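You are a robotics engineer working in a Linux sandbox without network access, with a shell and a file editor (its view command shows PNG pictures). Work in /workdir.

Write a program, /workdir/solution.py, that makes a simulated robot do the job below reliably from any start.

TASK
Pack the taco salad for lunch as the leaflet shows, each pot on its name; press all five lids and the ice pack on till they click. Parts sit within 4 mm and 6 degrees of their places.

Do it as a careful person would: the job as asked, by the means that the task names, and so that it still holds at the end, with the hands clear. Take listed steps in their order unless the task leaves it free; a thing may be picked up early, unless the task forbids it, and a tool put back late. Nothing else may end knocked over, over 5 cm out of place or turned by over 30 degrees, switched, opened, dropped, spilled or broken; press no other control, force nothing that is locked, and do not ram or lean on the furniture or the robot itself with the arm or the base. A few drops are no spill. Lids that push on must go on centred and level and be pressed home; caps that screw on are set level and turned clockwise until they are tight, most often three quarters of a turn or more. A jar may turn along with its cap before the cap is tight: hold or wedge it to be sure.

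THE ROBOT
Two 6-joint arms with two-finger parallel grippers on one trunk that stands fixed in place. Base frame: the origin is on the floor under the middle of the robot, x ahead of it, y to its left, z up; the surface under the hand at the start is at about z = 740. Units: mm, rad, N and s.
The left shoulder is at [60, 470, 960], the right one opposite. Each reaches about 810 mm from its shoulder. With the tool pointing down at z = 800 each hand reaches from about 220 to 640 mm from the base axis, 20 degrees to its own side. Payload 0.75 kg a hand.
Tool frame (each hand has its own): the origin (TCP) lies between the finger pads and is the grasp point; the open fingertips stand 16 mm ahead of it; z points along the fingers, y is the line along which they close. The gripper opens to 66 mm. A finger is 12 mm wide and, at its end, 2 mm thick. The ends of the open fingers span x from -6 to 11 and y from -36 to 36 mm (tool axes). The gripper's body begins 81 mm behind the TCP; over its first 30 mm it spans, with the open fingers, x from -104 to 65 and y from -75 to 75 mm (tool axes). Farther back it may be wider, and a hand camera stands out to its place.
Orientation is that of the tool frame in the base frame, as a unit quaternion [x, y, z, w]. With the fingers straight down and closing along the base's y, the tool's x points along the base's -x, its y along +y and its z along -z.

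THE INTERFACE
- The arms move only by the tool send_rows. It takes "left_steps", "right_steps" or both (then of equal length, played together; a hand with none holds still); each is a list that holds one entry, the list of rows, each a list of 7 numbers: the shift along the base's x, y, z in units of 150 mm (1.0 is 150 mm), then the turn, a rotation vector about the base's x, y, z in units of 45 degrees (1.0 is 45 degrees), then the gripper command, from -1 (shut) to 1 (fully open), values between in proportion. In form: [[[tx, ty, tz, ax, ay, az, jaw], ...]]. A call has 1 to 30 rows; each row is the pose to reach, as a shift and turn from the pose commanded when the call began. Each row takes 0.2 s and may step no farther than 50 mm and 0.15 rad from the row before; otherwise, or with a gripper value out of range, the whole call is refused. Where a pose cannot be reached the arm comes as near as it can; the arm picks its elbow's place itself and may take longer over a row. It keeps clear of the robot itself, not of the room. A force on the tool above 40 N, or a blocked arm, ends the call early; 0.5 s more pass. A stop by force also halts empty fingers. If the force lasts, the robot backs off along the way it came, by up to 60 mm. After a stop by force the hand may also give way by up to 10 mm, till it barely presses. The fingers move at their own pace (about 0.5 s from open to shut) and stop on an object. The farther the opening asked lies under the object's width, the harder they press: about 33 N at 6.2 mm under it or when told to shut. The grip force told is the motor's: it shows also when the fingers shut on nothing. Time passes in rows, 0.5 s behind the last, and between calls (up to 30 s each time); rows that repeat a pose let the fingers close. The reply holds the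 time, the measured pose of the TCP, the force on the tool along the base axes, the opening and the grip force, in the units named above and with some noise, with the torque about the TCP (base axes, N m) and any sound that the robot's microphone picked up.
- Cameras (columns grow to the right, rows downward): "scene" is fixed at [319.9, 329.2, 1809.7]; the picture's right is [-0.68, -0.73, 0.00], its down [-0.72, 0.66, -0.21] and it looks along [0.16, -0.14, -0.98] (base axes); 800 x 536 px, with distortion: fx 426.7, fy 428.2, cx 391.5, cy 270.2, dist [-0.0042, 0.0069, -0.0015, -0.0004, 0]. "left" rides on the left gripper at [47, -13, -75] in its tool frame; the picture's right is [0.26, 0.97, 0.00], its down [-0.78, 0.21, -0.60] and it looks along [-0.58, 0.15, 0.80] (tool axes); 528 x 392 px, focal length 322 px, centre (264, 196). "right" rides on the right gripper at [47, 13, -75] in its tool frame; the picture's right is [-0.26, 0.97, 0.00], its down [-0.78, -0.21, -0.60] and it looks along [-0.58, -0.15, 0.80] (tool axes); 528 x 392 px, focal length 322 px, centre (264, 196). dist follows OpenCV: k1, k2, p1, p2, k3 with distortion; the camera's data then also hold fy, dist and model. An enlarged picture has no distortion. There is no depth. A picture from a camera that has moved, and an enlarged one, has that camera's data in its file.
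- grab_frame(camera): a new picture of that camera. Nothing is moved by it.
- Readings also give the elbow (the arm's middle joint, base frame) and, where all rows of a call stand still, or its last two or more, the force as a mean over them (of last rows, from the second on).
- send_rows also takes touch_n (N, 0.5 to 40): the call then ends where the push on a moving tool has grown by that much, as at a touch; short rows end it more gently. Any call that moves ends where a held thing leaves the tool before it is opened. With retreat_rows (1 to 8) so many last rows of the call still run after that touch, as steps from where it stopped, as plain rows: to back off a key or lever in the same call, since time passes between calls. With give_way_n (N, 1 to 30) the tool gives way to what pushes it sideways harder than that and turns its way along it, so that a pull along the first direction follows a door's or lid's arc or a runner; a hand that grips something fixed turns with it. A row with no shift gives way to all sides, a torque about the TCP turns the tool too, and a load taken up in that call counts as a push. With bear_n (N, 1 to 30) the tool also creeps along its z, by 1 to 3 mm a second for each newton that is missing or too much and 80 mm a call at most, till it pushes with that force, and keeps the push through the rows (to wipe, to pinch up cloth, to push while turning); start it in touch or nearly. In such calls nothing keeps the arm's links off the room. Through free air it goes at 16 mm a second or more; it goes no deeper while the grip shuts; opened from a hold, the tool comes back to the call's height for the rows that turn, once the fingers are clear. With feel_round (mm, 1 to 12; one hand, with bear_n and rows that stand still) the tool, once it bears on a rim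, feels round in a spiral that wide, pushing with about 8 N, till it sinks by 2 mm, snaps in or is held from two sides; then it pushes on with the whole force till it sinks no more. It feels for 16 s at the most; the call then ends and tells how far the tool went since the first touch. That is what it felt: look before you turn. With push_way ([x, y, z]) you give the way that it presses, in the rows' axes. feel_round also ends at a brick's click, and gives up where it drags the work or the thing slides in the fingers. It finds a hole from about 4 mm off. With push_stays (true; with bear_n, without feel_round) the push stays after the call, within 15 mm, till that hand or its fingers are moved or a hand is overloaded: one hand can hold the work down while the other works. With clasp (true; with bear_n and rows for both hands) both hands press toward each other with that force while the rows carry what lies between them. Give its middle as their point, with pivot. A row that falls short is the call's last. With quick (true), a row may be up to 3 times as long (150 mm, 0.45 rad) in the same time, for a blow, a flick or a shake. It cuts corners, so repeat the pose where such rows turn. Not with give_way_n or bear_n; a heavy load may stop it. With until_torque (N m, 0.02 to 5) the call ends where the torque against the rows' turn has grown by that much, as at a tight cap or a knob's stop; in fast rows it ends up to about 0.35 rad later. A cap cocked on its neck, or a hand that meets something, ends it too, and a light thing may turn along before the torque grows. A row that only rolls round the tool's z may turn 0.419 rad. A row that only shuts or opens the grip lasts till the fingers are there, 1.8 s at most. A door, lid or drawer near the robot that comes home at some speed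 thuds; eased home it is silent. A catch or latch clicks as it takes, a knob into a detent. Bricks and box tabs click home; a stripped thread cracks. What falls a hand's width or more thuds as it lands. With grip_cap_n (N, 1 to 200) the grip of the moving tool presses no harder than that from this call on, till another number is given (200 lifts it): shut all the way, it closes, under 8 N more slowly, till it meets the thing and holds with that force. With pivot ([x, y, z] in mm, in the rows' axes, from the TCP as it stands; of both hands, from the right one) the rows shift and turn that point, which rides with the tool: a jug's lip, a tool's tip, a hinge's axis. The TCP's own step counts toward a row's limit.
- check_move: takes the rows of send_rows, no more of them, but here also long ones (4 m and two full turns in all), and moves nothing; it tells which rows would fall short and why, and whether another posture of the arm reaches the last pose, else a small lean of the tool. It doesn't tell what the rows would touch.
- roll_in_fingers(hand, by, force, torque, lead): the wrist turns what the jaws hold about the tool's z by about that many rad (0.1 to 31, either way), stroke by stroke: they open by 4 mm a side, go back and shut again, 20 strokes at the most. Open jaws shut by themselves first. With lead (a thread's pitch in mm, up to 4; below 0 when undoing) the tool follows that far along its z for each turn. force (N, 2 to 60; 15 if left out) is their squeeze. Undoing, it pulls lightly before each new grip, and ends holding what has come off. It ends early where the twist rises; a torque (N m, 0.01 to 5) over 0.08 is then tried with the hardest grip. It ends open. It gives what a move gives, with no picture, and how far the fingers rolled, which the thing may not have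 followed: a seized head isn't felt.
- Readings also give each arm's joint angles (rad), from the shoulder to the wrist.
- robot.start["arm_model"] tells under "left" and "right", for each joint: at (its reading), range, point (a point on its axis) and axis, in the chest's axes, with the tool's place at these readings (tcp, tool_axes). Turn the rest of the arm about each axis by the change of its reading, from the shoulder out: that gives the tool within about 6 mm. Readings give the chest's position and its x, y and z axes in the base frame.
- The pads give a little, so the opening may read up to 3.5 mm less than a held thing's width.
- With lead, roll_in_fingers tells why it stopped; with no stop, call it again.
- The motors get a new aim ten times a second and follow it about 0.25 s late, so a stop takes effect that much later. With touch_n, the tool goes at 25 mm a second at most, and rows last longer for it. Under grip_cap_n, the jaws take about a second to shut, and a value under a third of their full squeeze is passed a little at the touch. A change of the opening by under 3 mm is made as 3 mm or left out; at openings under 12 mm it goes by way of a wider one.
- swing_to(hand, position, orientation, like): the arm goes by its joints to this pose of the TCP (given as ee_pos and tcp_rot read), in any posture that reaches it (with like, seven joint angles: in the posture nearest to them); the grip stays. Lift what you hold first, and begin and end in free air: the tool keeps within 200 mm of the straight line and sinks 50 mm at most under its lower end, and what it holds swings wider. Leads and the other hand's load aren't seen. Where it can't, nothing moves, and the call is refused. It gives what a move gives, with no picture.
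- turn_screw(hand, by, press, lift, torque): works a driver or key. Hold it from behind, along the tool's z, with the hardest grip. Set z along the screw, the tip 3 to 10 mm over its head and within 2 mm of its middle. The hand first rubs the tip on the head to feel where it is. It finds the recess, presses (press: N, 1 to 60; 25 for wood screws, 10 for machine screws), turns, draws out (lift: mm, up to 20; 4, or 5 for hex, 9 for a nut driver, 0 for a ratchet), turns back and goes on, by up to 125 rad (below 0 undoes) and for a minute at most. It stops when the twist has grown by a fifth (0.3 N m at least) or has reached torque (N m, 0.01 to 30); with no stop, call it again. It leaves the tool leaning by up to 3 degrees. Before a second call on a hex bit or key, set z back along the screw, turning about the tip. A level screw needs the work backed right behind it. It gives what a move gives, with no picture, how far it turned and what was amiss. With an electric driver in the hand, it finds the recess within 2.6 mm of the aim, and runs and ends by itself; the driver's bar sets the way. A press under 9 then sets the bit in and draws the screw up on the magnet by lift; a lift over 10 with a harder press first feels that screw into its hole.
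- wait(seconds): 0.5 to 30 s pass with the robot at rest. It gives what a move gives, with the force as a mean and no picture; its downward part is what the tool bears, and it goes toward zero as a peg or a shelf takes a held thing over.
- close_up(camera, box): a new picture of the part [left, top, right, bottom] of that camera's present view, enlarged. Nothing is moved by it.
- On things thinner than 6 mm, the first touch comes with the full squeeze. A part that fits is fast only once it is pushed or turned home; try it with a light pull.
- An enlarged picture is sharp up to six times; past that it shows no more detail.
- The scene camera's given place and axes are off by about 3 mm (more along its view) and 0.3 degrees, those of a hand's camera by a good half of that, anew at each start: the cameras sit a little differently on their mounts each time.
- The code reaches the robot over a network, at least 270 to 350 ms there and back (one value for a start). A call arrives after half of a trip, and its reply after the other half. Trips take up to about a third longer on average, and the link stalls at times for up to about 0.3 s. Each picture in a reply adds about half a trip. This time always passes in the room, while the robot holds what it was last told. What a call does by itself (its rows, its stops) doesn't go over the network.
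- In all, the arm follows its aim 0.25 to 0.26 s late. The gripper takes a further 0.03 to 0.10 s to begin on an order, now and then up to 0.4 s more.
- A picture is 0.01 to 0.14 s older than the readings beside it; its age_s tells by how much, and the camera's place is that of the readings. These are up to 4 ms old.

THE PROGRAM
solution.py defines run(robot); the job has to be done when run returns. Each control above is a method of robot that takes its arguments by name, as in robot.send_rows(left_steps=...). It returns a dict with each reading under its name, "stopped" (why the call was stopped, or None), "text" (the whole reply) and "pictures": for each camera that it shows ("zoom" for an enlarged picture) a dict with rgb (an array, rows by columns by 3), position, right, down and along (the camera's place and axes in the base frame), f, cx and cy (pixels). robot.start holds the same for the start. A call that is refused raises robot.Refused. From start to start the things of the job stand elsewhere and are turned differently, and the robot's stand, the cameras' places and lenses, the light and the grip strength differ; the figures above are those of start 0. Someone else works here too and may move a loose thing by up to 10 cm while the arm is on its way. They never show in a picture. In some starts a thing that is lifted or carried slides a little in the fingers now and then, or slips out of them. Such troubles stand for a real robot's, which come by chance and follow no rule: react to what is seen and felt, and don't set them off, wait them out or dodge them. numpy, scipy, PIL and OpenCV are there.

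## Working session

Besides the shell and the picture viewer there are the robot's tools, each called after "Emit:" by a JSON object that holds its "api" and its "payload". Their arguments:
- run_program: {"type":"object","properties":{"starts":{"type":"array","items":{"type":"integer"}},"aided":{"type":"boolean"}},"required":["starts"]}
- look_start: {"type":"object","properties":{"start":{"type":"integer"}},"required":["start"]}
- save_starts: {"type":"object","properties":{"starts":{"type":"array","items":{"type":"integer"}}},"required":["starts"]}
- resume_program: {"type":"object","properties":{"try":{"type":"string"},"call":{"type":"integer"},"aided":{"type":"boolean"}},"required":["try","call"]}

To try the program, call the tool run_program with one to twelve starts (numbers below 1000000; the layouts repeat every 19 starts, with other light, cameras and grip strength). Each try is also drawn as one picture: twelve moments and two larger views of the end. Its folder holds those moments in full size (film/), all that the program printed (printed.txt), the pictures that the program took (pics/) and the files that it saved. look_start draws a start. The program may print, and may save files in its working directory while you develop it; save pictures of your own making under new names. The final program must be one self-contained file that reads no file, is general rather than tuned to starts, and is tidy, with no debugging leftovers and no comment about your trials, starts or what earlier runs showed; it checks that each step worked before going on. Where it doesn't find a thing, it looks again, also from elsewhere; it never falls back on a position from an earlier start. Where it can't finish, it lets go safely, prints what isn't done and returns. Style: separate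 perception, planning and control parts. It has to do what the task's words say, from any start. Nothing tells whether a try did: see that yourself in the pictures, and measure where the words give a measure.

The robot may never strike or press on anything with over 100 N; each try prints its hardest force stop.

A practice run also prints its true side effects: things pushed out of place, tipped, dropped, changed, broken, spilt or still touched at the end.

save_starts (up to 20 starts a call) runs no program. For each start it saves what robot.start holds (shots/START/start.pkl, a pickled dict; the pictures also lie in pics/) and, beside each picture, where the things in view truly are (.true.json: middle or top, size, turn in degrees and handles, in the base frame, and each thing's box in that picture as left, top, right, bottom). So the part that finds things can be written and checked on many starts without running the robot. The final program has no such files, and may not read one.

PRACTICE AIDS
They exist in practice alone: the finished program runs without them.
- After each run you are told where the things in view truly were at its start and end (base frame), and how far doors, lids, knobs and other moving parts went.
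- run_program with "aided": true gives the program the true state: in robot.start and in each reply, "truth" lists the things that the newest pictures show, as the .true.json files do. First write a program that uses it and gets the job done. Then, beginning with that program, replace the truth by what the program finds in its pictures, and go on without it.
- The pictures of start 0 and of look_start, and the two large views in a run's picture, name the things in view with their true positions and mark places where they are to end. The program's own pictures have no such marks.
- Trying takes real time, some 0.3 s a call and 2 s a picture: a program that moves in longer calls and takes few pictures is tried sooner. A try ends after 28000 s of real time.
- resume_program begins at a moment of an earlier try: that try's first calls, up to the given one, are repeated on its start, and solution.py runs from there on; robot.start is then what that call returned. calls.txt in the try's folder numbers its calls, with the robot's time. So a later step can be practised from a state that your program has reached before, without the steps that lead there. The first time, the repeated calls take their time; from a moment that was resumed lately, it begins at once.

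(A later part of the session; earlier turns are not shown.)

```bash
cd /workdir; cat src/70_job*
```

```text
# =====================================================================================================
# The job
# =====================================================================================================

MOST_STEPS, MOST_TROUBLES = 130, 20
LOOKOUTS = [(320, 330), (320, -280), (320, 90), (320, -60), (450, 420), (450, -380), (450, 200), (450, -150)]


class Job:
    """Works step by step. Each step is chosen from the state of things, so that one which fails is repeated."""

    def __init__(self, robot):
        self.robot = robot
        self.arms = [Arm(robot, side) for side in ('left', 'right')]
        self.world = World([arm.hand for arm in self.arms])
        self.hands = Hands(self.arms, self.world)
        self.seats = [plan_holder_seat(self.world)]
        self.unmounted, self.uncalibrated = list(self.arms), list(self.arms)
        self.names = self.bounds = self.source = self.tub_place = None
        self.troubles = 0
        self.started, self.muddled = False, True

    def next_step(self):
        world = self.world
        if not self.started:
            return self.start
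        if self.muddled:
            return self.take_stock
        if self.uncalibrated:
            return self.calibrate
        if world.tub_lid.base is None and (self.tub_place is None or apart(self.tub_place, world.tub.pose) > 20):
            return self.draw_tub_near
        for seat in self.seats:
            if seat.part.base is not seat.base:
                return partial(self.carry, seat)
            if not seat.part.checked:
                return partial(self.inspect, seat)
            if seat.presses:
                return partial(self.press, seat)
        if len(self.seats) == 1:
            return lambda: self.seats.extend(plan_filling(world, self.names))
        return None

    def work(self):
        for _ in range(MOST_STEPS):
            step = self.next_step()
            if step is None:
                return
            try:
                step()
            except Exception as trouble:
                print(f'Trouble: {trouble}')
                self.troubles, self.muddled = self.troubles + 1, True
                if self.troubles > MOST_TROUBLES:
                    return

    def finish(self):
        """Lay down whatever is still held, move the arms clear, and say what is not done."""
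        for arm in self.arms:
            for action in (self.unload, self.hands.let_go, self.hands.withdraw):
                try:
                    action(arm)
                except Exception as trouble:
                    print(f'Trouble: {trouble}')
        undone = [part.name for part in self.world.everything if not part.checked and part not in [self.world.tub, *self.world.boards]]
        print('Not packed: ' + ', '.join(undone) if undone else 'The lunch is packed.')

    def start(self):
        for arm in self.arms:
            self.check_mount(arm)
            arm.park()
        self.started = True

    # ---- taking stock

    def check_mount(self, arm):
        mount = find_mount(arm) if arm in self.unmounted else None
        if mount is not None:
            arm.mount = mount
            self.unmounted.remove(arm)

    def take_stock(self):
        """Lay down what is held, get the hands clear, and find all loose things."""
        for arm in self.arms:
            self.unload(arm)
        for arm in self.arms:
            self.hands.let_go(arm)
            self.hands.withdraw(arm)
        self.survey()
        self.muddled = False

    def unload(self, arm):
        if arm.load is not None and not arm.holding:
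            print(f'The {arm.load.name} has slipped out of the fingers.')
            self.world.lose(arm.load)
            arm.load = None
        if arm.load is not None:
            self.hands.lay_down(arm, plan_rest(arm, self.source, self.world.parts, self.bounds))

    def view_from(self, lookout):
        arm = self.arms[int(lookout[1] < 0)]
        self.hands.fly(arm, arm.within_reach(pose_of([*lookout, TABLE + 280], hand_rotation(0, -12 * DEG))))
        return self.world.scan_by_hand(arm)

    def views(self):
        """Views of the table: in turn from the scene camera, which the arms hide other parts from each time,
        and from a hand at one lookout after another. The lookouts shift with each trouble."""
        for lookout in LOOKOUTS + 40 * np.sin(np.array([1.3, 2.1]) * self.troubles):
            yield self.world.scan_by_scene_camera(self.robot)
            yield self.view_from(lookout)

    def survey(self):
        world = self.world
        missing, front = [part for part in world.everything if part.base is None], None
        for count, view in enumerate(self.views()):
            missing, front = world.find_all(view, missing), front or front_edge(view)
            sought = [part for part in missing if part not in world.boards or (part.local is None and count < 7)]
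            if not sought:
                break
        unknown = [part.name for part in missing if part.local is None and part not in world.boards]
        if unknown:
            raise Trouble(f'not found: {", ".join(unknown)}')
        for pot in world.pots.values():
            if toppled(pot.pose):       # which way up it lies shows best from straight above
                world.find(self.view_from(pot.pose[:2, 3] - [50, 0]), pot, world.others(pot))
        if self.bounds is None:
            self.bounds = known_table(world.parts, front)

    def calibrate(self):
        """Look at a large flat part from several sides to learn how a hand truly stands; read the holder's labels."""
        world, arm = self.world, self.uncalibrated[-1]
        part = sorted([world.holder, world.tub_lid], key=lambda part: -part.pose[1, 3])[self.arms.index(arm)]
        bearing = np.arctan2(*(part.pose[:3, 3] - arm.chain.shoulder)[1::-1])
        readings, views = [], 0
        for swivel, lean in np.array([(0, 0), (55, 0), (-55, 0), (0, 20), (25, -12), (-25, -12)]) * DEG:
            hand = pose_of(part.pose[:3, 3], hand_rotation(bearing + swivel, lean)) @ pose_of([70, 0, -170])
            self.hands.fly(arm, self.hands.aloft(arm, hand))
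            self.check_mount(arm)
            picture = world.photograph(arm)
            if world.measure(picture, part) and world.measure(picture, part):
                views += 1
                readings += [label_scores(picture, part)] if part is world.holder else []
            if views >= 4:
                break
        else:
            raise Trouble(f'the {arm.side} camera does not see the {part.name} well')
        if readings:
            self.names = read_names(readings)
        self.uncalibrated.remove(arm)

    # ---- packing

    def draw_tub_near(self):
        """Pinch the tub's wall and slide it to where the arms can work in it."""
        world, hands, tub, arm = self.world, self.hands, self.world.tub, self.arms[0]
        planned = tub.pose
        place = plan_tub_place(self.arms, tub, world.others(tub), self.bounds)
        planner = CarryPlanner(tub, world.others(tub))
        planner.grips = [grip for grip in planner.grips if clearance(tub.pose @ grip.hand, grip.handle.opening, world.parts) > 2]
        plan = place is not None and planner.plan([arm], tub.pose, place)
        if not plan:
            self.tub_place = tub.pose
            return
        rotation = (tub.pose @ plan.grip.hand)[:3, :3]
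        hands.go_to_vantage(arm, pose_of(tub.pose[:3, 3] + Z * Tub.height, rotation), tub)
        hands.look(arm, tub)
        if apart(tub.pose, planned) < 15:
            with arm.working_at(tub.pose @ plan.grip.hand):
                hands.grasp(arm, tub, plan.grip)
                hands.slide(arm, tub, place)
            hands.go_to_vantage(arm, pose_of(tub.pose[:3, 3] + Z * Tub.height, arm.pose[:3, :3]), tub)
            hands.look(arm, tub)
            self.tub_place = place

    def carry(self, seat):
        """Take the part to its seat, or do the next carry that this calls for."""
        plan, final = plan_carry(self.arms, seat, self.world.others(seat.part), self.bounds)
        if plan is None:
            self.tub_place = None
            raise Trouble(f'there is no way to carry the {seat.part.name}')
        hands, arm, part = self.hands, plan.arm, plan.part
        source, target = part.pose, seat.pose
        if final and part.shape.large:
            hand = raised(seat.pose @ plan.grip.turned(plan.turn).hand, seat.entry + 10)
            hands.go_to_vantage(arm, hand, seat.landmark)
            hands.look(arm, seat.landmark)
            hands.descend(arm, raised(hand, 20))
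            hands.look(arm, seat.landmark)
        with arm.working_at(source @ plan.grip.hand):
            hands.go_to_vantage(arm, part.pose @ plan.grip.hand, part)
            hands.look(arm, part)
            if max(apart(part.pose, source), apart(seat.pose, target)) > 15 or angle_between(part.pose[:3, 2], source[:3, 2]) > 5 * DEG:
                return
            hands.grasp(arm, part, plan.grip)
        self.source = part.pose
        hands.lift(arm, part)
        clicks = arm.clicks
        with arm.working_at(plan.target @ plan.grip.turned(plan.turn).hand):
            if final:
                hands.insert(arm, seat, plan.turn)
            else:
                hands.lay_down(arm, plan.target @ spin(plan.turn))
        if final and arm.clicks > clicks:
            seat.presses = 0

    def inspect(self, seat):
        """See whether the part sits well; one that does not counts as loose again."""
        world, part = self.world, seat.part
        arm = min(self.arms, key=lambda arm: (arm.parked, np.linalg.norm(arm.chain.shoulder - part.pose[:3, 3])))
        heading = np.arctan2(*(part.pose[:3, 3] - arm.chain.shoulder)[1::-1])
        top = carry(part.pose, Z * part.shape.height)
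        self.hands.go_to_vantage(arm, pose_of(top, hand_rotation(heading, 0)), part if part.shape.large else seat.landmark)
        picture = world.photograph(arm)
        world.measure(picture, seat.landmark)
        seen = world.measure(picture, part)
        sideways, height, turned = seat.misfit
        if seen and sideways < seat.tolerance and abs(height) < seat.slack + seat.rest and turned < 5 * DEG:
            world.put(part, seat.ideal, doubt_about(part.shape, min(seat.play, 0.7), 0.4, 0.2), seat.base)
            part.checked = True
        else:
            world.put(part, part.pose, doubt_about(part.shape, 2, 2, 2))
            if not seen:
                raise Trouble(f'the {part.name} is not seen in its seat')

    def press(self, seat):
        clicked = self.hands.press(seat)
        seat.presses = 0 if clicked else seat.presses - 1
        self.world.put(seat.part, seat.ideal, doubt_about(seat.part.shape, 1, 1, 1), seat.base)
        if not clicked:
            print(f'The {seat.part.name} has not clicked.')


def run(robot):
    job = Job(robot)
    job.work()
    job.finish()
```

```bash
cd /workdir; cat src/65_handling*
```

```text
# =====================================================================================================
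# Control: getting about, and handling the parts by sight and touch
# =====================================================================================================

PRESS_FORCES = (8, 13, 17, 21, 25, 28, 31)
HOPS = [(0, 0), (0, 0)] + [(radius * np.cos(angle), radius * np.sin(angle))
                           for radius, first in ((1.8, 0), (3.4, 30)) for angle in (first + np.array([0, 180, 60, 240, 120, 300])) * DEG]


class Hands:
    def __init__(self, arms, world):
        self.arms, self.world = arms, world

    # ---- getting about

    def headroom(self, arm, hand):
        """How far the hand, with its load, is above the height at which it may travel."""
        tops = [part.pose[2, 3] + part.shape.height for part in self.world.parts]
        return arm.underside(hand) - max(tops + [TABLE + Tub.height]) - 25

    def aloft(self, arm, hand):
        return arm.within_reach(raised(hand, max(-self.headroom(arm, hand), 0)))

    def rise(self, arm):
        height = -self.headroom(arm, arm.pose)
        if height > 8:
            if height > 45:
                arm.line(arm.within_reach(raised(arm.pose, 40)), free=False)
            arm.line(self.aloft(arm, arm.pose), pace=20)

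    def withdraw(self, arm):
        if not arm.parked:
            self.rise(arm)
            arm.travel(arm.park_pose())
            arm.park()

    def fly(self, arm, goal):
        """Go up, over and down to the goal, with the other arm out of the way."""
        for other in self.arms:
            if other is not arm:
                self.withdraw(other)
        self.rise(arm)
        over = self.aloft(arm, goal)
        arm.travel(over)
        if np.linalg.norm(over[:3, 3] - goal[:3, 3]) > 3:
            arm.line(goal)

    def descend(self, arm, goal):
        """From a vantage, move across till over the goal and then down to it."""
        above = arm.within_reach(raised(goal, max(-self.headroom(arm, goal) - 12, 0)))
        arm.line(above)
        if np.linalg.norm(above[:3, 3] - goal[:3, 3]) > 1:
            arm.line(goal)

    # ---- looking

    def look(self, arm, part):
        picture = self.world.photograph(arm)
        seen = self.world.measure(picture, part)
        if not seen and not (seen is None and part is arm.load and arm.holding):
            raise Trouble(f'the {part.name} is not seen where it should be')
        return picture

    def go_to_vantage(self, arm, hand, part):
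        """Go to where the camera sees the part that the hand will meet at this pose."""
        back = 20 + 0.45 * part.shape.half[0]
        pose = hand @ pose_of([back, 0, -2 * back])
        self.fly(arm, arm.within_reach(pose @ pose_of([0, 0, min(self.headroom(arm, pose), 0) / -hand[2, 2]])))

    def go_to_look_past_load(self, arm, hand):
        """Go to where the camera sees, beyond the load, the place that this will have at that pose."""
        sights = arm.load.shape.hulls(hand @ arm.load.local)[0] - carry(hand, arm.mount[:3, 3])
        ahead = unit(-hand[:3, 0] * [1, 1, 0])
        slope = np.max(sights @ ahead / np.maximum(-sights[:, 2], 40))
        height = max(-self.headroom(arm, hand), 0)
        self.fly(arm, arm.within_reach(pose_of(Z * height - ahead * min(slope * height + 45, 150)) @ hand))

    # ---- taking and letting go

    def grasp(self, arm, part, grip):
        """Look once more from close by, go down along the part's sides and close the fingers on it."""
        handle, height, goal = grip.handle, 15, part.pose @ grip.hand
        way = Z - goal[2, 1] * goal[:3, 1]
        while height < 120 and clearance(raised(goal, height, way), FULL_OPENING, self.world.parts) < 7:
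            height += 3
        self.descend(arm, raised(goal, height, way))
        self.look(arm, part)
        arm.set_jaw(handle.opening)
        goal = part.pose @ grip.hand
        arm.settle(raised(goal, height - 3, way), 1.2)
        if arm.lower(goal, 8, way) > 3.5:
            raise Trouble(f'the fingers came down on something by the {part.name}')
        arm.settle(goal, 1.5, tries=1)
        arm.grip = grip
        arm.set_jaw(0, handle.squeeze)
        self.world.jostle(part)
        if not arm.holding:
            raise Trouble(f'the fingers missed the {part.name}')

    def lift(self, arm, part):
        arm.load = part
        self.world.put_in_hand(part, arm.hand, arm.grip.hand)
        arm.line(raised(arm.pose, 25), pace=8)
        self.look(arm, part)

    def lay_down(self, arm, place):
        """Set the load down on the table or a board."""
        part = arm.load
        self.fly(arm, raised(place @ inverse(part.local), 15))
        self.world.measure(self.world.photograph(arm), part)
        arm.lower(raised(place @ inverse(part.local), -4))
        self.let_go(arm)

    def let_go(self, arm, base=None):
        """Open the fingers no more than it takes, go up clear of everything, and open them fully."""
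        part, arm.load = arm.load, None
        if part is not None and base is not None:
            self.world.put(part, part.pose, doubt_about(part.shape, 2, 2, 1.5), base)
        elif part is not None:
            self.world.put(part, settled(part.pose), doubt_about(part.shape, 3, 3, 1))
        if arm.grip is not None:
            arm.set_jaw(arm.grip.handle.opening)
            arm.grip = None
        self.rise(arm)
        arm.set_jaw(FULL_OPENING)

    def slide(self, arm, part, place):
        """Draw the part that the fingers pinch along the table to this place."""
        shift = flat_pose([*place[:2, 3], 0], yaw_of(place)) @ inverse(flat_pose([*part.pose[:2, 3], 0], yaw_of(part.pose)))
        arm.line(shift @ arm.pose, pace=8, free=False)
        self.world.put(part, levelled(shift @ part.pose), doubt_about(part.shape, 6, 0.3, 0.05))
        self.let_go(arm)

    # ---- fitting and pressing

    def insert(self, arm, seat, yaw):
        """Set the load into its seat. While it stops on the rim, lift it, look again and try a little aside."""
        part, world = arm.load, self.world

        def goal(height, shift=(0, 0)):
            return pose_of([*shift, height]) @ seat.pose @ spin(yaw) @ inverse(part.local)

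        def look():
            picture = self.look(arm, part)
            seen = world.measure(picture, seat.landmark)
            if seen and seat.base is not seat.landmark:
                world.measure(picture, seat.base)
            return seen

        for count, shift in enumerate(HOPS[:8] if part.shape.large else HOPS):
            if part.shape.large and count == 0:
                self.fly(arm, goal(seat.entry + 7))
            elif not part.shape.large and count % 4 == 0:
                self.go_to_look_past_load(arm, goal(0))
                if look() is False:
                    raise Trouble(f'the {seat.landmark.name} is not seen where it should be')
                if pose_cost(arm, goal(0), arm.grip.handle.opening, world.others(part)) > 40:
                    raise Trouble(f'the {part.name} cannot be put in as it is held')
                self.descend(arm, goal(seat.entry + 7))
            look()
            arm.settle(goal(seat.entry + 3, shift), 0.5, part.local[:3, 3])
            arm.lower(goal(seat.rest - 3, shift))
            world.jostle(seat.base)
            self.look(arm, part)
            if seat.misfit[1] < seat.slack:
                arm.push(arm.pose, 0)
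                return self.let_go(arm, seat.base)
            arm.line(raised(arm.pose, 10), free=False)
        raise Trouble(f'the {part.name} does not go into its seat')

    def press(self, seat):
        """Press on the middle of the part with the shut fingertips, harder and harder till it clicks."""
        part = seat.part
        arm, rotation = plan_poke(self.arms, carry(part.pose, Z * part.shape.height), self.world.others(part))
        low_edge = FINGER_END - X * np.clip(rotation[2, 0] * 100, -5, 5)

        def touch(height):
            return pose_of(carry(part.pose, Z * (part.shape.height + height)) - rotation @ low_edge, rotation)

        self.go_to_vantage(arm, touch(0), part)
        self.look(arm, part)
        self.descend(arm, touch(25))
        self.look(arm, part)
        arm.set_jaw(0)
        arm.settle(touch(5), 1)
        clicks = arm.clicks
        if arm.lower(touch(-4), 4) < 1.5 and arm.lower(touch(-12), 4) < 1.5:
            raise Trouble(f'the fingers did not meet the {part.name}')
        for force in PRESS_FORCES:
            if arm.clicks == clicks:
                arm.push(touch(0), force)
        arm.push(touch(0), 1)
        self.world.jostle(part)
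        self.let_go(arm)
        return arm.clicks > clicks
```

```bash
cd /workdir; cat src/45_sight* src/35_est*
```

```text
# =====================================================================================================
# Perception: the things of the job, and what pictures tell about them
# =====================================================================================================

SEARCH_MARGIN = spread_of(1, 1, 0.3, 0.3)
LEAST_SUPPORT = 0.55
MOST_SURPRISE = 25.0
IN_FINGERS = np.diag(np.square([0.8, 0.3, 0.8, 0.5 * DEG, 1 * DEG, 0.5 * DEG]))       # in the tool's axes
SLID_IN_FINGERS = np.diag(np.square([5, 0.5, 5, 2 * DEG, 9 * DEG, 2 * DEG]))


def doubt_about(shape, sideways, height, tilt):
    return spread_of(sideways, height, tilt, min(sideways / shape.half[0] / DEG, 20))


def fit_noise(picture, shape, fit):
    """The part of a fit's error that more edge points would not lessen. It is largest along the line of sight."""
    sight = fit.pose[:3, 3] - picture.pose[:3, 3]
    distance = np.linalg.norm(sight)
    blur = (0.1 + 0.3 * distance / picture.focal) * (1 + 180 * (1 - fit.support) ** 2 / np.sqrt(fit.found))
    noise = spread_of(blur, blur, *[0.1 + blur / shape.half[0] / DEG / 2] * 2)
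    noise[:3, :3] += np.outer(sight, sight) * (blur / 2 / min(shape.half)) ** 2
    return noise


def find_mount(arm):
    """Where the camera sits on the hand, from the open fingers in its picture; None if they do not show."""
    picture = Picture(arm.grab_frame(), HAND_CAMERA[arm.side])
    fit = fit_pose(picture, Fingers(arm.opening), np.eye(4), spread_of(2, 2, 0.25, 0.25))
    return inverse(fit.pose) @ HAND_CAMERA[arm.side] if fit.support > 0.6 else None


@dataclass
class Sighting:
    """A fit made on the assumption that this frame has moved by a step with the covariance `doubt`."""
    fit: Fit
    surprise: float
    frame: Frame
    doubt: np.ndarray

    def beats(self, other, margin):
        if self.fit.support < 0.7 or self.fit.found < 15:
            return False
        gain = (self.fit.merit - other.fit.merit) / self.fit.sought
        return gain > margin or (gain > -0.08 and other.surprise > max(self.surprise, MOST_SURPRISE))


class World:
    def __init__(self, hands):
        self.tub, self.holder = Part('tub', Tub()), Part('holder', Holder())
        self.pots = {name: Part(f'{name.lower()} pot', Pot(*colours)) for name, colours in FILLINGS.items()}
        self.lids = [Part('pot lid', PotLid()) for _ in self.pots]
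        self.fork, self.tub_lid, self.ice = Part('fork', Fork()), Part('tub lid', TubLid()), Part('ice pack', IcePack())
        self.boards = [Part('grey board', Board((145.0, 85.0), (0.12, -0.26, -0.43))), Part('wooden board', Board((110.0, 80.0)))]
        self.everything = [self.tub_lid, self.holder, self.tub, *self.lids, self.ice, self.fork, *self.pots.values(), *self.boards]
        self.filter, self.scene = Filter(), Frame()
        for hand in hands:
            self.filter.loosen(hand, Hand.SPREAD)

    @property
    def parts(self):
        """All that lies at a known place and is not in a hand."""
        return [part for part in self.everything if part.local is not None and isinstance(part.root, Part)]

    def others(self, part):
        return [other for other in self.parts if not other.rides_on(part)]

    def put(self, part, pose, spread, base=None):
        """Start the part's estimate anew."""
        part.base, part.local = base, pose if base is None else inverse(base.pose) @ pose
        part.checked = False
        self.filter.loosen(part, in_own_axes(pose, spread), kept=0)

    def lose(self, part):
        part.base, part.local, part.checked = None, None, False

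    def put_in_hand(self, part, hand, grip):
        """The pads have squared and centred the part that was taken with this grip."""
        held = inverse(hand.pose) @ part.pose
        pinch = carry(held, grip[:3, 3])
        squared = pose_of(pinch * [1, 0, 1], turn(np.cross(held[:3, :3] @ grip[:3, 1], Y))) @ pose_of(-pinch) @ held
        to_part = lever(hand.pose, carry(hand.pose, squared[:3, 3]))
        self.put(part, hand.pose @ squared, to_part @ IN_FINGERS @ to_part.T, hand)

    def jostle(self, part):
        """Something touched the part, so that the large parts under it may have slid a little."""
        while part is not None:
            if part.shape.large:
                self.filter.loosen(part, doubt_about(part.shape, 1, 0, 0))
            part = part.base

    # ---- pictures

    def photograph(self, arm):
        """A picture from a hand camera, with the fingers masked."""
        picture = Picture(arm.grab_frame())
        kept = arm.hand.fade()
        self.filter.loosen(arm.hand, Hand.SPREAD * (1 - kept ** 2), kept)
        picture.pose = arm.pose @ arm.mount
        fingers = finger_hulls(arm.grip.handle.width if arm.holding else arm.opening)
        picture.blocked = picture.mask_of([carry(arm.pose, hull) for hull in fingers], 0.7)
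        return picture.fix_to(arm.hand)

    def scan_by_hand(self, arm):
        return scan_table(arm.robot, arm.side, self.photograph(arm)).fix_to(arm.hand)

    def scan_by_scene_camera(self, robot):
        picture = Picture(robot.grab_frame(camera='scene')['pictures']['scene'])
        if self.scene.local is None:
            self.scene.local = picture.told
            self.filter.loosen(self.scene, spread_of(4, 8, 0.35, 0.35))
        picture.pose = self.scene.pose
        return scan_table(robot, 'scene', picture).fix_to(self.scene)

    # ---- measuring

    def appearance(self, part):
        """The part's edges, with those of what sits well on the holder, less what other parts hide."""
        if isinstance(part.shape, Pot) and toppled(part.pose):
            return ToppledPot(part.shape.tint)
        if isinstance(part.root, Hand):
            return part.shape
        if self.ice.base is part:
            return FilledTubLid()
        members = [part] + [other for other in self.parts if part is self.holder and other.checked
                            and other is not part and other.rides_on(part)]
        bystanders = [other for other in self.parts if other not in members + self.boards + [self.tub]
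                      and apart(other.pose, part.pose) < other.shape.half[0] + part.shape.half[0] + 30]
        to_part = inverse(part.pose)
        return Group(*([(other.shape, to_part @ other.pose) for other in parts] for parts in (members, bystanders)))

    def held_hulls(self, part):
        loads = [other for other in self.everything if other is not part and isinstance(other.root, Hand)]
        return [hull for load in loads for hull in load.shape.hulls(load.pose)]

    def doubts(self, part):
        """The ways in which the part may be farther from its estimate than was thought: (frame, covariance)."""
        if isinstance(part.root, Hand):
            to_part = lever(inverse(part.local), np.zeros(3))
            return [(part, to_part @ SLID_IN_FINGERS @ to_part.T * scale) for scale in (0.1, 1)]
        doubts = [(part.root, doubt_about(part.root.shape, 7, 0, 0))]
        if not part.checked and (part.base is not None or not part.shape.large):
            doubts.append((part, doubt_about(part.shape, 5, 5, 3 if part.shape.large else 9)))
        return [(frame, in_own_axes(frame.pose, doubt)) for frame, doubt in doubts]

    def slopes(self, picture, part, point):
        return self.filter.slopes(part, point) - self.filter.slopes(picture.carrier, point)

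    def absorb(self, picture, part, fit):
        noise = fit_noise(picture, part.shape, fit)
        swing = 0.12 * angle_between(part.pose[:3, 2], fit.pose[:3, 2])
        noise += np.diag(np.repeat([swing * np.linalg.norm(fit.pose[:3, 3] - picture.pose[:3, 3]), swing], 3) ** 2)
        self.filter.update(self.slopes(picture, part, fit.pose[:3, 3]), fit.information, fit.evidence(part.pose), noise)
        picture.pose = picture.carrier.pose @ picture.mount

    def measure(self, picture, part):
        """Correct the estimates from the part's edges near where it is expected. Returns True if it is
        seen there, False if it is not, and None if too little of that place is in view to tell.
        It takes a good view and a clearly better fit to show that the part has moved."""
        shape, pose, hulls = self.appearance(part), part.pose, self.held_hulls(part)
        slopes = self.slopes(picture, part, pose[:3, 3])
        held, least = isinstance(part.root, Hand), LEAST_SUPPORT + 0.1 * picture.rough

        def attempt(frame, doubt):
            effect = frame.effect(pose[:3, 3])
            spread = slopes @ self.filter.spread @ slopes.T + effect @ doubt @ effect.T
            fit = fit_pose(picture, shape, pose, 2 * spread + SEARCH_MARGIN, hulls)
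            surprise = fit.surprise(pose, spread + fit_noise(picture, part.shape, fit)) if fit.support >= least else np.inf
            return Sighting(fit, surprise, frame, doubt)

        best = attempt(part, np.zeros((6, 6)))
        glimpse = best.fit.sought < (12 if held else 45)
        if glimpse and (best.fit.found < 15 or best.surprise > MOST_SURPRISE):
            return None
        for frame, doubt in self.doubts(part):
            if not glimpse and (best.fit.support < 0.93 + 0.04 * held or best.surprise > MOST_SURPRISE):
                other = attempt(frame, doubt)
                best = other if other.beats(best, 0.06 if held else 0.25) else best
        if best.surprise == np.inf:
            return False
        if best.doubt.any() or not picture.rough:
            self.filter.loosen(best.frame, best.doubt)
            self.absorb(picture, part, best.fit)
        return True

    # ---- finding

    def landmark(self, part):
        """What shows best where this loose part is: itself, or the topmost large part on it."""
        return next((other for other in (self.tub_lid, self.holder) if other.rides_on(part)), part)

    def matches(self, view, shape, edges, floor, hulls, plausible):
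        """The fits of these edges where the view shows the shape's colour, as (merit, fit, pose on the floor)."""
        for score, place in likely_poses(view, shape, floor, hulls):
            slopes = self.filter.slopes(view.carrier, place[:3, 3])
            camera = slopes @ self.filter.spread @ slopes.T
            sight = (place - view.pose)[:3, 3] / (place - view.pose)[2, 3]
            guesses, spread = shape.guesses(place)
            spread = spread + block_diag(np.outer(sight, sight) * camera[2, 2], camera[3:, 3:])
            for guess in guesses if plausible(place) else []:
                fit = fit_pose(view, edges, guess, spread, hulls if isinstance(shape, Board) else ())
                if fit.found >= shape.least_points and score + fit.support > shape.least_match:
                    yield score + fit.support, fit, raised(settled(fit.pose), guess[2, 3] - fit.pose[2, 3])

    def find(self, view, part, found):
        """Seek a loose part all over the view, apart from those found already; return whether it is there."""
        mark = self.landmark(part)
        floor = mark.pose[2, 3] if mark is not part else TABLE if part.shape.large else TABLE + 5
        hulls = [hull for other in found if other not in self.boards for hull in other.shape.hulls(other.pose)]
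        loose = [other for other in found if other.base is None and not other.shape.large]

        def plausible(place):
            return part not in self.boards or sum(other.lies_over(part.shape, place) for other in loose) >= 2

        def as_before(pose):
            return mark.local is not None and pose[:3, 0] @ mark.pose[:3, 0] > 0

        options = list(self.matches(view, mark.shape, mark.shape if mark is part else self.appearance(mark), floor, hulls, plausible))
        if isinstance(part.shape, Pot) and part in self.filter.slots:
            options += self.matches(view, *[ToppledPot(part.shape.tint)] * 2, floor, hulls, plausible)
        if not options:
            return False
        _, fit, pose = max(options, key=lambda option: option[0] + 0.06 * as_before(option[2]))
        if mark is not part:
            pose = levelled(pose @ inverse(mark.pose) @ part.pose)
        self.put(part, pose, doubt_about(part.shape, 100, *((0.3, 0.05) if part.shape.large else (3, 1))))
        self.absorb(view, mark, fit)
        return True

    def find_all(self, view, missing):
        """Look for these loose parts, first where they were and then everywhere; return those still missing."""
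        missing = [part for part in missing if part.local is None or not self.measure(view, self.landmark(part))]
        for part in list(missing):
            if self.find(view, part, [other for other in self.parts if other.root not in missing]):
                missing.remove(part)
        return missing


# =====================================================================================================
# Perception: what is known of the poses, and how well
# =====================================================================================================

class Frame:
    """An estimated pose, kept in the frame of the base that it rides on. Its error is a step in its own axes."""

    def __init__(self, local=None):
        self.local, self.base = local, None

    @property
    def pose(self):
        return self.local if self.base is None else self.base.pose @ self.local

    @property
    def root(self):
        return self if self.base is None else self.base.root

    def rides_on(self, other):
        return self is other or (self.base is not None and self.base.rides_on(other))

    def effect(self, point):
        return lever(self.pose, point)

    def correct(self, step):
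        self.local = self.local @ pose_of(step[:3], turn(step[3:]))


class Part(Frame):
    def __init__(self, name, shape):
        super().__init__()
        self.name, self.shape = name, shape
        self.checked = False        # whether it has been seen to sit well on its base

    def distance(self, points):
        return self.shape.distance(carry(inverse(self.pose), points))

    def lies_over(self, shape, pose):
        """Whether the part's middle is within the outline of that shape at that pose."""
        return outline_distance(carry(inverse(pose), self.pose[:3, 3]), shape.half, shape.corner) < 0


class Hand(Frame):
    """Where a hand truly is, from its readings and a model of their error.

    The parameters: a shift in the base frame, a shift in the tool frame, offsets of the six joints, further
    offsets of the joints that only turn the hand, and a small pose step that holds near this posture alone.
    """
    SPREAD = np.diag(np.square(np.r_[4, 4, 4, 2, 2, 2, np.full(6, 0.6 * DEG), np.array([0.3, 0.5, 0.5, 4, 4, 5]) * DEG,
                                     np.full(3, 0.6), np.full(3, 0.15 * DEG)]))

    def __init__(self, chain):
        super().__init__()
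        self.chain = chain
        self.values = np.zeros(len(self.SPREAD))
        self.joints = self.reading = None
        self.seen_at = np.zeros(6)

    def error(self, joints, values=None):
        """The pose step from the read pose of the hand to the true one."""
        values = self.values if values is None else values
        read = self.chain.forward(joints)
        position = self.chain.forward(joints + values[6:12])[:3, 3] + values[:3] + read[:3, :3] @ values[3:6]
        rotation = self.chain.forward(joints + values[6:12] + values[12:18])[:3, :3]
        return step_between(read, pose_of(position, rotation)) + values[18:]

    def take(self, joints, reading):
        self.joints, self.reading = joints, reading
        self.local = nudged(reading, self.error(joints))

    def effect(self, point):
        error = self.error(self.joints)
        slopes = np.transpose([(self.error(self.joints, self.values + 1e-4 * axis) - error) / 1e-4
                               for axis in np.eye(len(self.values))])
        return lever(pose_of(self.pose[:3, 3]), point) @ slopes

    def correct(self, step):
        self.values = self.values + step
        self.take(self.joints, self.reading)

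    def fade(self):
        """Forget of the local pose step as much as the arm has moved since the last call; return the shares kept."""
        kept = np.ones(len(self.values))
        kept[18:] = np.exp(-np.linalg.norm(self.joints - self.seen_at) / 0.8)
        self.seen_at = self.joints
        self.correct(self.values * (kept - 1))
        return kept


class Filter:
    """One Kalman filter for the errors of all frames, so that each picture corrects both hand and part."""

    def __init__(self):
        self.slots, self.spread = {}, np.zeros((0, 0))

    def loosen(self, frame, spread, kept=1.0):
        """Add to a frame's covariance, after scaling down its old error."""
        if frame not in self.slots:
            self.slots[frame] = slice(len(self.spread), len(self.spread) + len(spread))
            self.spread = np.pad(self.spread, (0, len(spread)))
        slot = self.slots[frame]
        self.spread[slot] *= np.reshape(kept, (-1, 1))
        self.spread[:, slot] *= kept
        self.spread[slot, slot] += spread

    def slopes(self, frame, point):
        """How the errors move something that rides on this frame at this point."""
        slopes = np.zeros((6, len(self.spread)))
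        while frame is not None:
            slopes[:, self.slots[frame]] = frame.effect(point)
            frame = frame.base
        return slopes

    def update(self, slopes, information, evidence, noise):
        """Take in a measurement, given in information form and with this further noise."""
        reach = self.spread @ slopes.T
        gain = reach @ np.linalg.inv(np.eye(6) + information @ (slopes @ reach + noise))
        self.spread = self.spread - gain @ information @ reach.T
        self.spread = (self.spread + self.spread.T) / 2
        for frame, slot in self.slots.items():
            if frame.local is not None:
                frame.correct(gain[slot] @ evidence)
```

```bash
cd /workdir; cat src/60_plan*
```

```text
# =====================================================================================================
# Planning: how to hold each part, which arm carries it, and where there is room
# =====================================================================================================

LEANS = np.arange(-18, 43, 6) * DEG
MOST_LEAN = 54 * DEG
EASY_REACH = 575.0          # from the shoulder to the wrist
HAND_LENGTH = 200.0         # from the wrist to the TCP
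RELAY_COST, MISHAP_COST = 6.0, 4.0
FLOOR_ALLOWANCE = 4.0       # the fingertips may come that much nearer to the table and the boards than to other things
TUB_RIM = Tub().contour(Tub.height, Tub.wall / 2, 8)[0]


def lean_cost(lean):
    return (lean / (22 * DEG)) ** 2 + (lean / (28 * DEG)) ** 6 + 2 * (lean < 0)


@dataclass
class Handle:
    """A place where the fingers can take a part, in the part's frame."""
    point: tuple            # the fingers' middle line passes through it
    low: float              # the height of the fingertips
    width: float
    opening: float          # of the fingers as they come and go
    squeeze: float
    headings: tuple = (0.0,)
    most_lean: float = 37 * DEG
    cost: float = 0.0

    def grips(self):
        for lean, heading in itertools.product(LEANS[LEANS <= self.most_lean], self.headings):
            rotation = hand_rotation(heading, lean)
            tip = self.point + rotation[:, 2] * (self.point[2] - self.low - 5 * abs(np.sin(lean))) / np.cos(lean)
            yield Grip(self, pose_of(tip - rotation @ FINGER_END, rotation), self.cost + lean_cost(lean))


@dataclass
class Grip:
    handle: Handle
    hand: np.ndarray        # the hand's pose in the part's frame
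    cost: float

    def turned(self, yaw):
        return replace(self, hand=spin(yaw) @ self.hand)


SIDEWAYS = (np.pi / 2, -np.pi / 2)
HANDLES = {
    Holder: [Handle((0, 0, 26), 4.5, 11.4, 28, 200, most_lean=19 * DEG),
             Handle((-22, 0, 26), 20.5, 6, 22, 200, SIDEWAYS, cost=1)],
    Pot: [Handle((0, 0, 34), 26, 46, 58, 14)],
    PotLid: [Handle((0, 0, 7), 2, 53.3, 64, 20)],
    Fork: [Handle((-8, 0, 7), 1.5, 11, 24, 20, (0, np.pi))],
    IcePack: [Handle((0, 0, 15), 9, 46, 60, 200)],
    TubLid: [Handle((0, 0, 17), 12.5, 53.3, 66, 200),
             Handle((-35, 0, 17), 12.5, 53.3, 66, 200, cost=2)]
    + [Handle((-57, y, 17), 12.5, 3, 24, 200, SIDEWAYS, 43 * DEG, cost=4 + abs(y) / 5) for y in (0, -12, 12)],
    Tub: [Handle((x, -78.5, 82), 72, 3, 24, 200, (0, np.pi), cost=abs(x) / 40) for x in (-60, -30, 0, 30, 60)]
    + [Handle((-98.5, y, 82), 72, 3, 24, 200, SIDEWAYS, cost=abs(y) / 40) for y in (-45, 0, 45)],
}


TUMBLING_GRIPS = [Grip(HANDLES[Pot][0], pose_of(Z * Pot.height / 2, hand_rotation(0, side * lean * DEG)) @ pose_of(7 * Z - FINGER_END), 0)
                  for lean in (45, 40, 50, 90, 70, 110, 135, 130, 140) for side in (1, -1)]


@dataclass
class Carry:
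    """An arm takes a part with a grip and sets it down, turned by so much from the target."""
    part: Part
    arm: Arm
    grip: Grip
    target: np.ndarray
    turn: float
    cost: float


def clearance(hand, opening, obstacles):
    points = carry(hand, hand_points(opening))
    near = [part for part in obstacles if apart(part.pose, hand) < 150 + np.hypot(*part.shape.half)]
    gaps = [points[:, 2] - TABLE + FLOOR_ALLOWANCE]
    gaps += [part.distance(points) + FLOOR_ALLOWANCE * isinstance(part.shape, Board) for part in near]
    for rim in [carry(inverse(hand) @ part.pose, TUB_RIM) for part in near if isinstance(part.shape, Tub)]:
        gaps += [box_distance(rim, half, 0, z, middle) for half, z, middle in hand_boxes(opening)]
    return np.concatenate(gaps).min()


def pose_cost(arm, hand, opening, obstacles):
    """How awkward and how cramped it is for the hand to come down to this pose."""
    if np.linalg.norm(hand[:3, 3] - HAND_LENGTH * hand[:3, 2] - arm.chain.shoulder) > 630 or hand[2, 2] > -np.cos(MOST_LEAN):
        return np.inf
    strain = arm.strain(raised(hand, 45)) + (hand[2, 1] / 0.2) ** 2
    if strain == np.inf or arm.strain(hand) == np.inf:
        return np.inf
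    strain += MISHAP_COST * sum(np.linalg.norm(step_between(hand, pose) / np.repeat([25, 20 * DEG], 3)) < 1 for pose in arm.mishaps)
    room = clearance(hand, opening, obstacles)
    return strain + max(6 - room, 0) ** 2 / 12 + 5 * max(-room, 0) if room > -3 else np.inf


def easiest_turn(arm, pose, grip, turns, obstacles):
    return min((pose_cost(arm, pose @ grip.turned(yaw).hand, grip.handle.opening, obstacles), yaw) for yaw in turns)


class CarryPlanner:
    """Plans carries of one part among these obstacles."""

    def __init__(self, part, obstacles, grips=None):
        self.part, self.shape, self.obstacles = part, part.shape, obstacles
        self.grips = grips or sorted((grip for handle in HANDLES[type(self.shape)] for grip in handle.grips()), key=lambda grip: grip.cost)
        self.known = {}

    def end(self, arm, pose, grip):
        key = arm.side, pose.tobytes(), id(grip)
            self.known[key] = easiest_turn(arm, pose, grip, self.shape.turns, self.obstacles)

    def plan(self, arms, source, target, limit=np.inf):
        """The easiest way for one of these arms to take the part from the source to the target, or None."""
        best = None
        for grip, arm in itertools.product(self.grips, arms):
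            if grip.cost >= limit:
                break
            taking, first = self.end(arm, source, grip)
            if grip.cost + taking < limit:
                setting, second = self.end(arm, target, grip)
                if grip.cost + taking + setting < limit:
                    limit = grip.cost + taking + setting
                    best = Carry(self.part, arm, grip.turned(first), target, second - first, limit)
        return best

    def plan_relay(self, arms, target, bounds, limit):
        """A carry to a stop on the way, from which the part can be taken with a better grip or by the
        other arm; or None."""
        source, round_part = self.part.pose, len(self.shape.turns) > 2
        giver = min(arms, key=lambda arm: np.linalg.norm(arm.chain.shoulder - source[:3, 3]))
        tub, options = next(other.pose for other in self.obstacles if isinstance(other.shape, Tub)), []
        for yaw in [0.0] if round_part else np.arange(0, 2 * np.pi / len(self.shape.turns), 15 * DEG):
            places = resting_places(self.shape, yaw, self.obstacles, bounds)
            places = places[np.linalg.norm(places - source[:3, 3], axis=1) > 15]
            for taker in arms:
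                costs = (reach_cost(giver, places) + reach_cost(taker, places, None if round_part else yaw)
                         + sum(cramping(arm, places, tub[:2, 3], yaw_of(tub)) for arm in (giver, taker))
                         + reach_cost(taker, target[:2, 3]) + np.linalg.norm(places - target[:3, 3], axis=1) / 400)
                options += [(costs[k], taker, flat_pose(places[k], yaw)) for k in np.argsort(costs)[:40:5]]
        best, tried = None, 0
        for _, taker, stop in sorted(options, key=lambda option: option[0]):
            a_little_farther = pose_of(5 * unit(stop[:3, 3] - taker.chain.shoulder)) @ stop
            second = self.plan([taker], a_little_farther, target, limit)
            first = second and self.plan([giver], source, stop, limit - second.cost)
            if first:
                best, limit = first, first.cost + second.cost
            tried += best is not None
            if tried > (5 if round_part else 25):
                break
        return best


def plan_righting(arms, pot, obstacles, bounds):
    """A carry that stands a toppled pot up, or else lays it on its side so that the next one can; or None."""
    planner, places = CarryPlanner(pot, obstacles, TUMBLING_GRIPS), resting_places(pot.shape, 0, obstacles, bounds)
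    room = footprint_room(pot.shape, places[:, :2], 0, [other for other in obstacles if not isinstance(other.shape, Board)])
    room = np.minimum(room, np.minimum(places[:, :2] - bounds[0], bounds[1] - places[:, :2]).min(1))
    costs = np.minimum(*(reach_cost(arm, places) for arm in arms)) + (np.maximum(90 - room, 0) / 25) ** 2
    best, limit = None, np.inf
    for place in places[np.argsort(costs)[:300:50]]:
        upright = pot.shape.pose_at(place, 0)
        direct = planner.plan(arms, pot.pose, upright, limit)
        if direct:
            best, limit = direct, direct.cost
        for stop in (pot.shape.pose_at(place, 1, heading) for heading in np.arange(0, 360, 30) * DEG):
            second = planner.plan(arms, stop, upright, limit - RELAY_COST)
            first = second and planner.plan(arms, pot.pose, stop, limit - RELAY_COST - second.cost)
            if first:
                best, limit = first, first.cost + second.cost + RELAY_COST
    return best


def plan_poke(arms, point, obstacles):
    """The arm, and the turn of its hand, to touch this point from above with the shut fingertips."""
    options = []
    for grip, arm in itertools.product(Handle(Z, 0, 0, 0, 0).grips(), arms):
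        cost, yaw = easiest_turn(arm, pose_of(point), grip, Pot.turns, obstacles)
        options.append((cost + grip.cost + 3 * arm.parked, arm, grip.turned(yaw).hand[:3, :3]))
    cost, arm, rotation = min(options, key=lambda option: option[0])
    if cost == np.inf:
        raise Trouble('no hand can get at the place to press')
    return arm, rotation


def places_near(shape, source, obstacles, bounds):
    """Poses at which the part could lie, the nearest to the source first."""
    options = []
    for swivel in np.array([0] if len(shape.turns) > 2 else [0, 30, -30, 60, -60, 90]) * DEG:
        places = resting_places(shape, yaw_of(source) + swivel, obstacles, bounds)
        costs = np.linalg.norm(places - source[:3, 3], axis=1) + 30 * abs(swivel)
        options += [(costs[k], flat_pose(places[k], yaw_of(source) + swivel)) for k in np.argsort(costs)[:300:5]]
    return [place for _, place in sorted(options, key=lambda option: option[0])]


def plan_rest(arm, source, obstacles, bounds):
    """A place where the arm can lay down its load as it holds it: where it took it, or near there."""
    load = arm.load
    grip = replace(arm.grip, hand=inverse(load.local))
    things = [part for part in obstacles if not isinstance(part.shape, Board)]
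    fit_source = toppled(source) or (tilt_of(source) < 3 * DEG and source[2, 3] < TABLE + 10
                                     and footprint_room(load.shape, source[None, :2, 3], yaw_of(source), things)[0] > -2)
    for place in [settled(source)] * int(fit_source) + places_near(load.shape, source, obstacles, bounds):
        cost, yaw = easiest_turn(arm, place, grip, load.shape.turns, obstacles)
        if cost < 15:
            return place @ spin(yaw)
    raise Trouble(f'there is no place to lay down the {load.name}')


def footprint_room(shape, places, yaw, obstacles):
    """For each place, the least gap between the part's outline and these things, seen from above."""
    edge = carry(spin(yaw), np.vstack([shape.contour(0, spacing=12)[0], shape.contour(0, min(shape.half) / 2, 25)[0]]))
    room = np.full(len(places), np.inf)
    for other in obstacles:
        local = carry(inverse(levelled(other.pose)), np.c_[places, np.zeros(len(places))][:, None] + edge)
        room = np.minimum(room, outline_distance(local, other.shape.half, other.shape.corner).min(1))
    return room


def known_table(parts, front):
    """The corners of the stretch of table that the things on it, and its front edge if seen, show to be there."""
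    points = np.vstack([carry(part.pose, part.shape.contour(0)[0]) for part in parts])[:, :2]
    return np.minimum(points.min(0), [front + 12 if front else np.inf, np.inf]), points.max(0)


def places_on_table(shape, yaw, bounds, spacing):
    extent = np.abs(turn(Z * yaw)[:2, :2]) @ shape.half
    return np.array(list(itertools.product(*(np.arange(low, high, spacing) for low, high in zip(bounds[0] + extent, bounds[1] - extent)))))


def reach_cost(arm, places, heading=None):
    """A quick guess at the cost of the lean that it takes to reach these places: along this line, or any."""
    ways = places[..., :2] - arm.chain.shoulder[:2]
    distance = np.linalg.norm(ways, axis=-1)
    along = distance if heading is None else np.abs(ways @ [np.cos(heading), np.sin(heading)])
    spare = EASY_REACH ** 2 - distance ** 2 + along ** 2
    shift = along - np.sign(spare) * np.sqrt(np.abs(spare))
    return lean_cost(np.clip(shift, 0, None) / HAND_LENGTH * 1.15) + (np.maximum(distance - 500, 0) / 100) ** 2


def cramping(arm, places, tub_place, tub_yaw):
    """A quick guess at the cost of the tub's being in the way of a hand that leans to these places."""
    body = places[..., :2] + 35 * unit(arm.chain.shoulder[:2] - places[..., :2])
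    gap = outline_distance((body - tub_place) @ turn(Z * tub_yaw)[:2, :2], Tub.half, Tub.corner)
    return (np.maximum(90 - gap, 0) / 10) ** 2


def plan_tub_place(arms, tub, obstacles, bounds):
    """Where to draw the tub so that the left arm works in it at ease, the right one can either work in it
    too or hand things over beside it, and the long parts can be got at."""
    long_parts = np.reshape([other.pose[:2, 3] for other in obstacles if isinstance(other.shape, (Fork, IcePack))], (-1, 2))
    stops = resting_places(PotLid(), 0, [other for other in obstacles if not isinstance(other.shape, (Pot, Holder))], bounds)
    stops = stops[sum(reach_cost(arm, stops) for arm in arms) < 10][::3]

    def awkwardness(places, yaw):
        wells = places[:, None] + Holder.wells @ turn(Z * yaw)[:2, :2].T
        left, right = (np.c_[reach_cost(arm, wells), np.tile(reach_cost(arm, places, yaw), (3, 1)).T] for arm in arms)
        handing = sum(reach_cost(arm, stops) + cramping(arm, stops, places[:, None], yaw) for arm in arms).min(1, initial=100)
        taking = np.minimum(*(cramping(arm, long_parts, places[:, None], yaw) + reach_cost(arm, long_parts) for arm in arms))
        return left[:, :5].sum(1) + np.minimum(right, left + RELAY_COST + 1 + handing[:, None]).sum(1) + taking.sum(1)

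    here, heading = tub.pose[:2, 3], yaw_of(tub.pose)
    margin = min(14, footprint_room(tub.shape, here[None], heading, obstacles)[0] - 0.5)
    best, least = None, awkwardness(here[None], heading)[0] - 3
    for swivel in np.arange(-48, 49, 12) * DEG:
        places = places_on_table(tub.shape, heading + swivel, bounds, 12)
        places = places[np.linalg.norm(places - here, axis=1) < 260]
        room = footprint_room(tub.shape, places, heading + swivel, obstacles)
        for share in np.linspace(0.1, 0.9, 7):
            way = footprint_room(tub.shape, here + share * (places - here), heading + share * swivel, obstacles)
            room = np.where(way < margin, -1, room)
        costs = (awkwardness(places, heading + swivel) + np.linalg.norm(places - here, axis=1) / 200 + abs(swivel) * 3
                 + (np.maximum(30 - room, 0) / 15) ** 2 + np.where(room < 14, np.inf, 0))
        if len(costs) and costs.min() < least:
            best, least = flat_pose([*places[np.argmin(costs)], tub.pose[2, 3]], heading + swivel), costs.min()
    return best


def resting_places(shape, yaw, obstacles, bounds):
    """Free places, with their height, where the part would lie flat on the table or on a board."""
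    boards = [other for other in obstacles if isinstance(other.shape, Board)]
    places = places_on_table(shape, yaw, bounds, max(shape.half[0] / 7, 7))
    found = [np.c_[places, np.full(len(places), TABLE)][footprint_room(shape, places, yaw, boards) > 5]]
    edge = carry(spin(yaw), shape.contour(0, spacing=8)[0])
    extents = edge @ outline(1, 1, 1, 0, spacing=0.5)[1].T
    for board in boards:
        grid = itertools.product(*(np.arange(-half, half, max(shape.half[0] / 7, 7)) for half in board.shape.half), [0])
        places = carry(flat_pose([*board.pose[:2, 3], TABLE], yaw_of(board.pose)), list(grid))
        borne = board.distance(places[:, None] + edge) < -3
        steady = np.where(borne[..., None], extents, -np.inf).max(1).min(1) > 0.7 * min(shape.half)
        found.append(places[steady & (borne.all(1) | isinstance(shape, TubLid))] + Z * Board.height)
    places = np.vstack(found)
    return places[footprint_room(shape, places[:, :2], yaw, [other for other in obstacles if other not in boards]) > 12]


@dataclass(eq=False)
class Seat:
    """Where a part belongs on its base. Heights are counted from there."""
    part: Part
    base: Part
    offset: tuple           # in the base's frame
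    landmark: Part          # the large part that is measured to find the seat
    entry: float            # the height at which the part meets the base if it is off centre
    rest: float = 0.0       # the height at which it lies till it is pressed
    slack: float = 4.0      # the most by which it may be found higher than that
    play: float = 0.3       # how far it can shift in the seat
    tolerance: float = 3.5  # the most by which it may be found aside
    presses: int = 0        # how many more times it may be pressed; none once it has clicked

    @property
    def pose(self):
        return self.base.pose @ pose_of(self.offset)

    @property
    def misfit(self):
        """How far the part is from its seat: sideways, above its resting height, and turned."""
        pose = inverse(self.pose) @ self.part.pose
        height = carry(pose, self.part.shape.contour(0)[0] / 2)[:, 2].max() - self.rest
        turned = 0 if len(self.part.shape.turns) > 2 else wrapped(yaw_of(pose), 2 * np.pi / len(self.part.shape.turns))
        return np.linalg.norm(pose[:2, 3]), height, np.hypot(tilt_of(pose), turned)

    @property
    def ideal(self):
        """The pose that agrees best with the part's estimate, among those that it can have in the seat."""
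        pose = inverse(self.pose) @ self.part.pose
        place = [*np.clip(pose[:2, 3], -self.play, self.play), self.rest if self.presses else 0]
        return self.pose @ flat_pose(place, yaw_of(pose))


def plan_holder_seat(world):
    return Seat(world.holder, world.tub, (0, 0, Tub.ledge), world.tub, Tub.height - Tub.ledge, slack=6, play=1.5)


def plan_filling(world, names):
    """The seats that follow the holder's, in the leaflet's order. The lids are shared out from left to right."""
    holder, tub = world.holder, world.tub
    pots = [Seat(world.pots[name], holder, (*well, Holder.label_z), holder, Holder.ring_top - Holder.label_z)
            for name, well in zip(names, Holder.wells)]
    pairs = zip(sorted(pots, key=lambda seat: -seat.pose[1, 3]), sorted(world.lids, key=lambda lid: -lid.pose[1, 3]))
    lids = [Seat(lid, pot.part, (0, 0, Pot.height - 9), holder, 9, rest=1, slack=3, presses=3) for pot, lid in pairs]
    return [*pots, *lids,
            Seat(world.fork, holder, (0.5, 0, Holder.cradle_floor), holder, 12, play=3, tolerance=2.5),
            Seat(world.tub_lid, tub, (0, 0, Tub.height - 9), tub, 9, rest=1, presses=3),
            Seat(world.ice, world.tub_lid, (0, 0, TubLid.height), world.tub_lid, 10, rest=6, slack=3.5, presses=3)]


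def plan_clearing(arms, seat, obstacles, bounds):
    """A carry that takes a small loose part off the stop which the seat's part needs, or None."""
    part = seat.part
    for blocker in [other for other in obstacles if other.base is None and not other.shape.large]:
        others = [other for other in obstacles if other is not blocker]
        relay = CarryPlanner(part, others).plan_relay(arms, seat.pose, bounds, np.inf)
        if relay:
            reserved = Part('stop', Shape())
            reserved.local, reserved.shape.half = relay.target, np.add(part.shape.half, 10)
            planner = CarryPlanner(blocker, others + [part])
            places = places_near(blocker.shape, blocker.pose, others + [part, reserved], bounds)
            plan = next(filter(None, (planner.plan(arms, blocker.pose, place, 10) for place in places)), None)
            if plan:
                return plan
    return None


def plan_carry(arms, seat, obstacles, bounds):
    """The next carry on the way to filling this seat, or None; and whether it ends there."""
    if isinstance(seat.part.shape, Pot) and toppled(seat.part.pose):
        return plan_righting(arms, seat.part, obstacles, bounds), False
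    planner = CarryPlanner(seat.part, obstacles)
    direct = planner.plan(arms, seat.part.pose, seat.pose)
    limit = direct.cost - RELAY_COST if direct else np.inf
    plan = limit > 2 and planner.plan_relay(arms, seat.pose, bounds, limit) or direct or plan_clearing(arms, seat, obstacles, bounds)
    return plan, plan is direct
```

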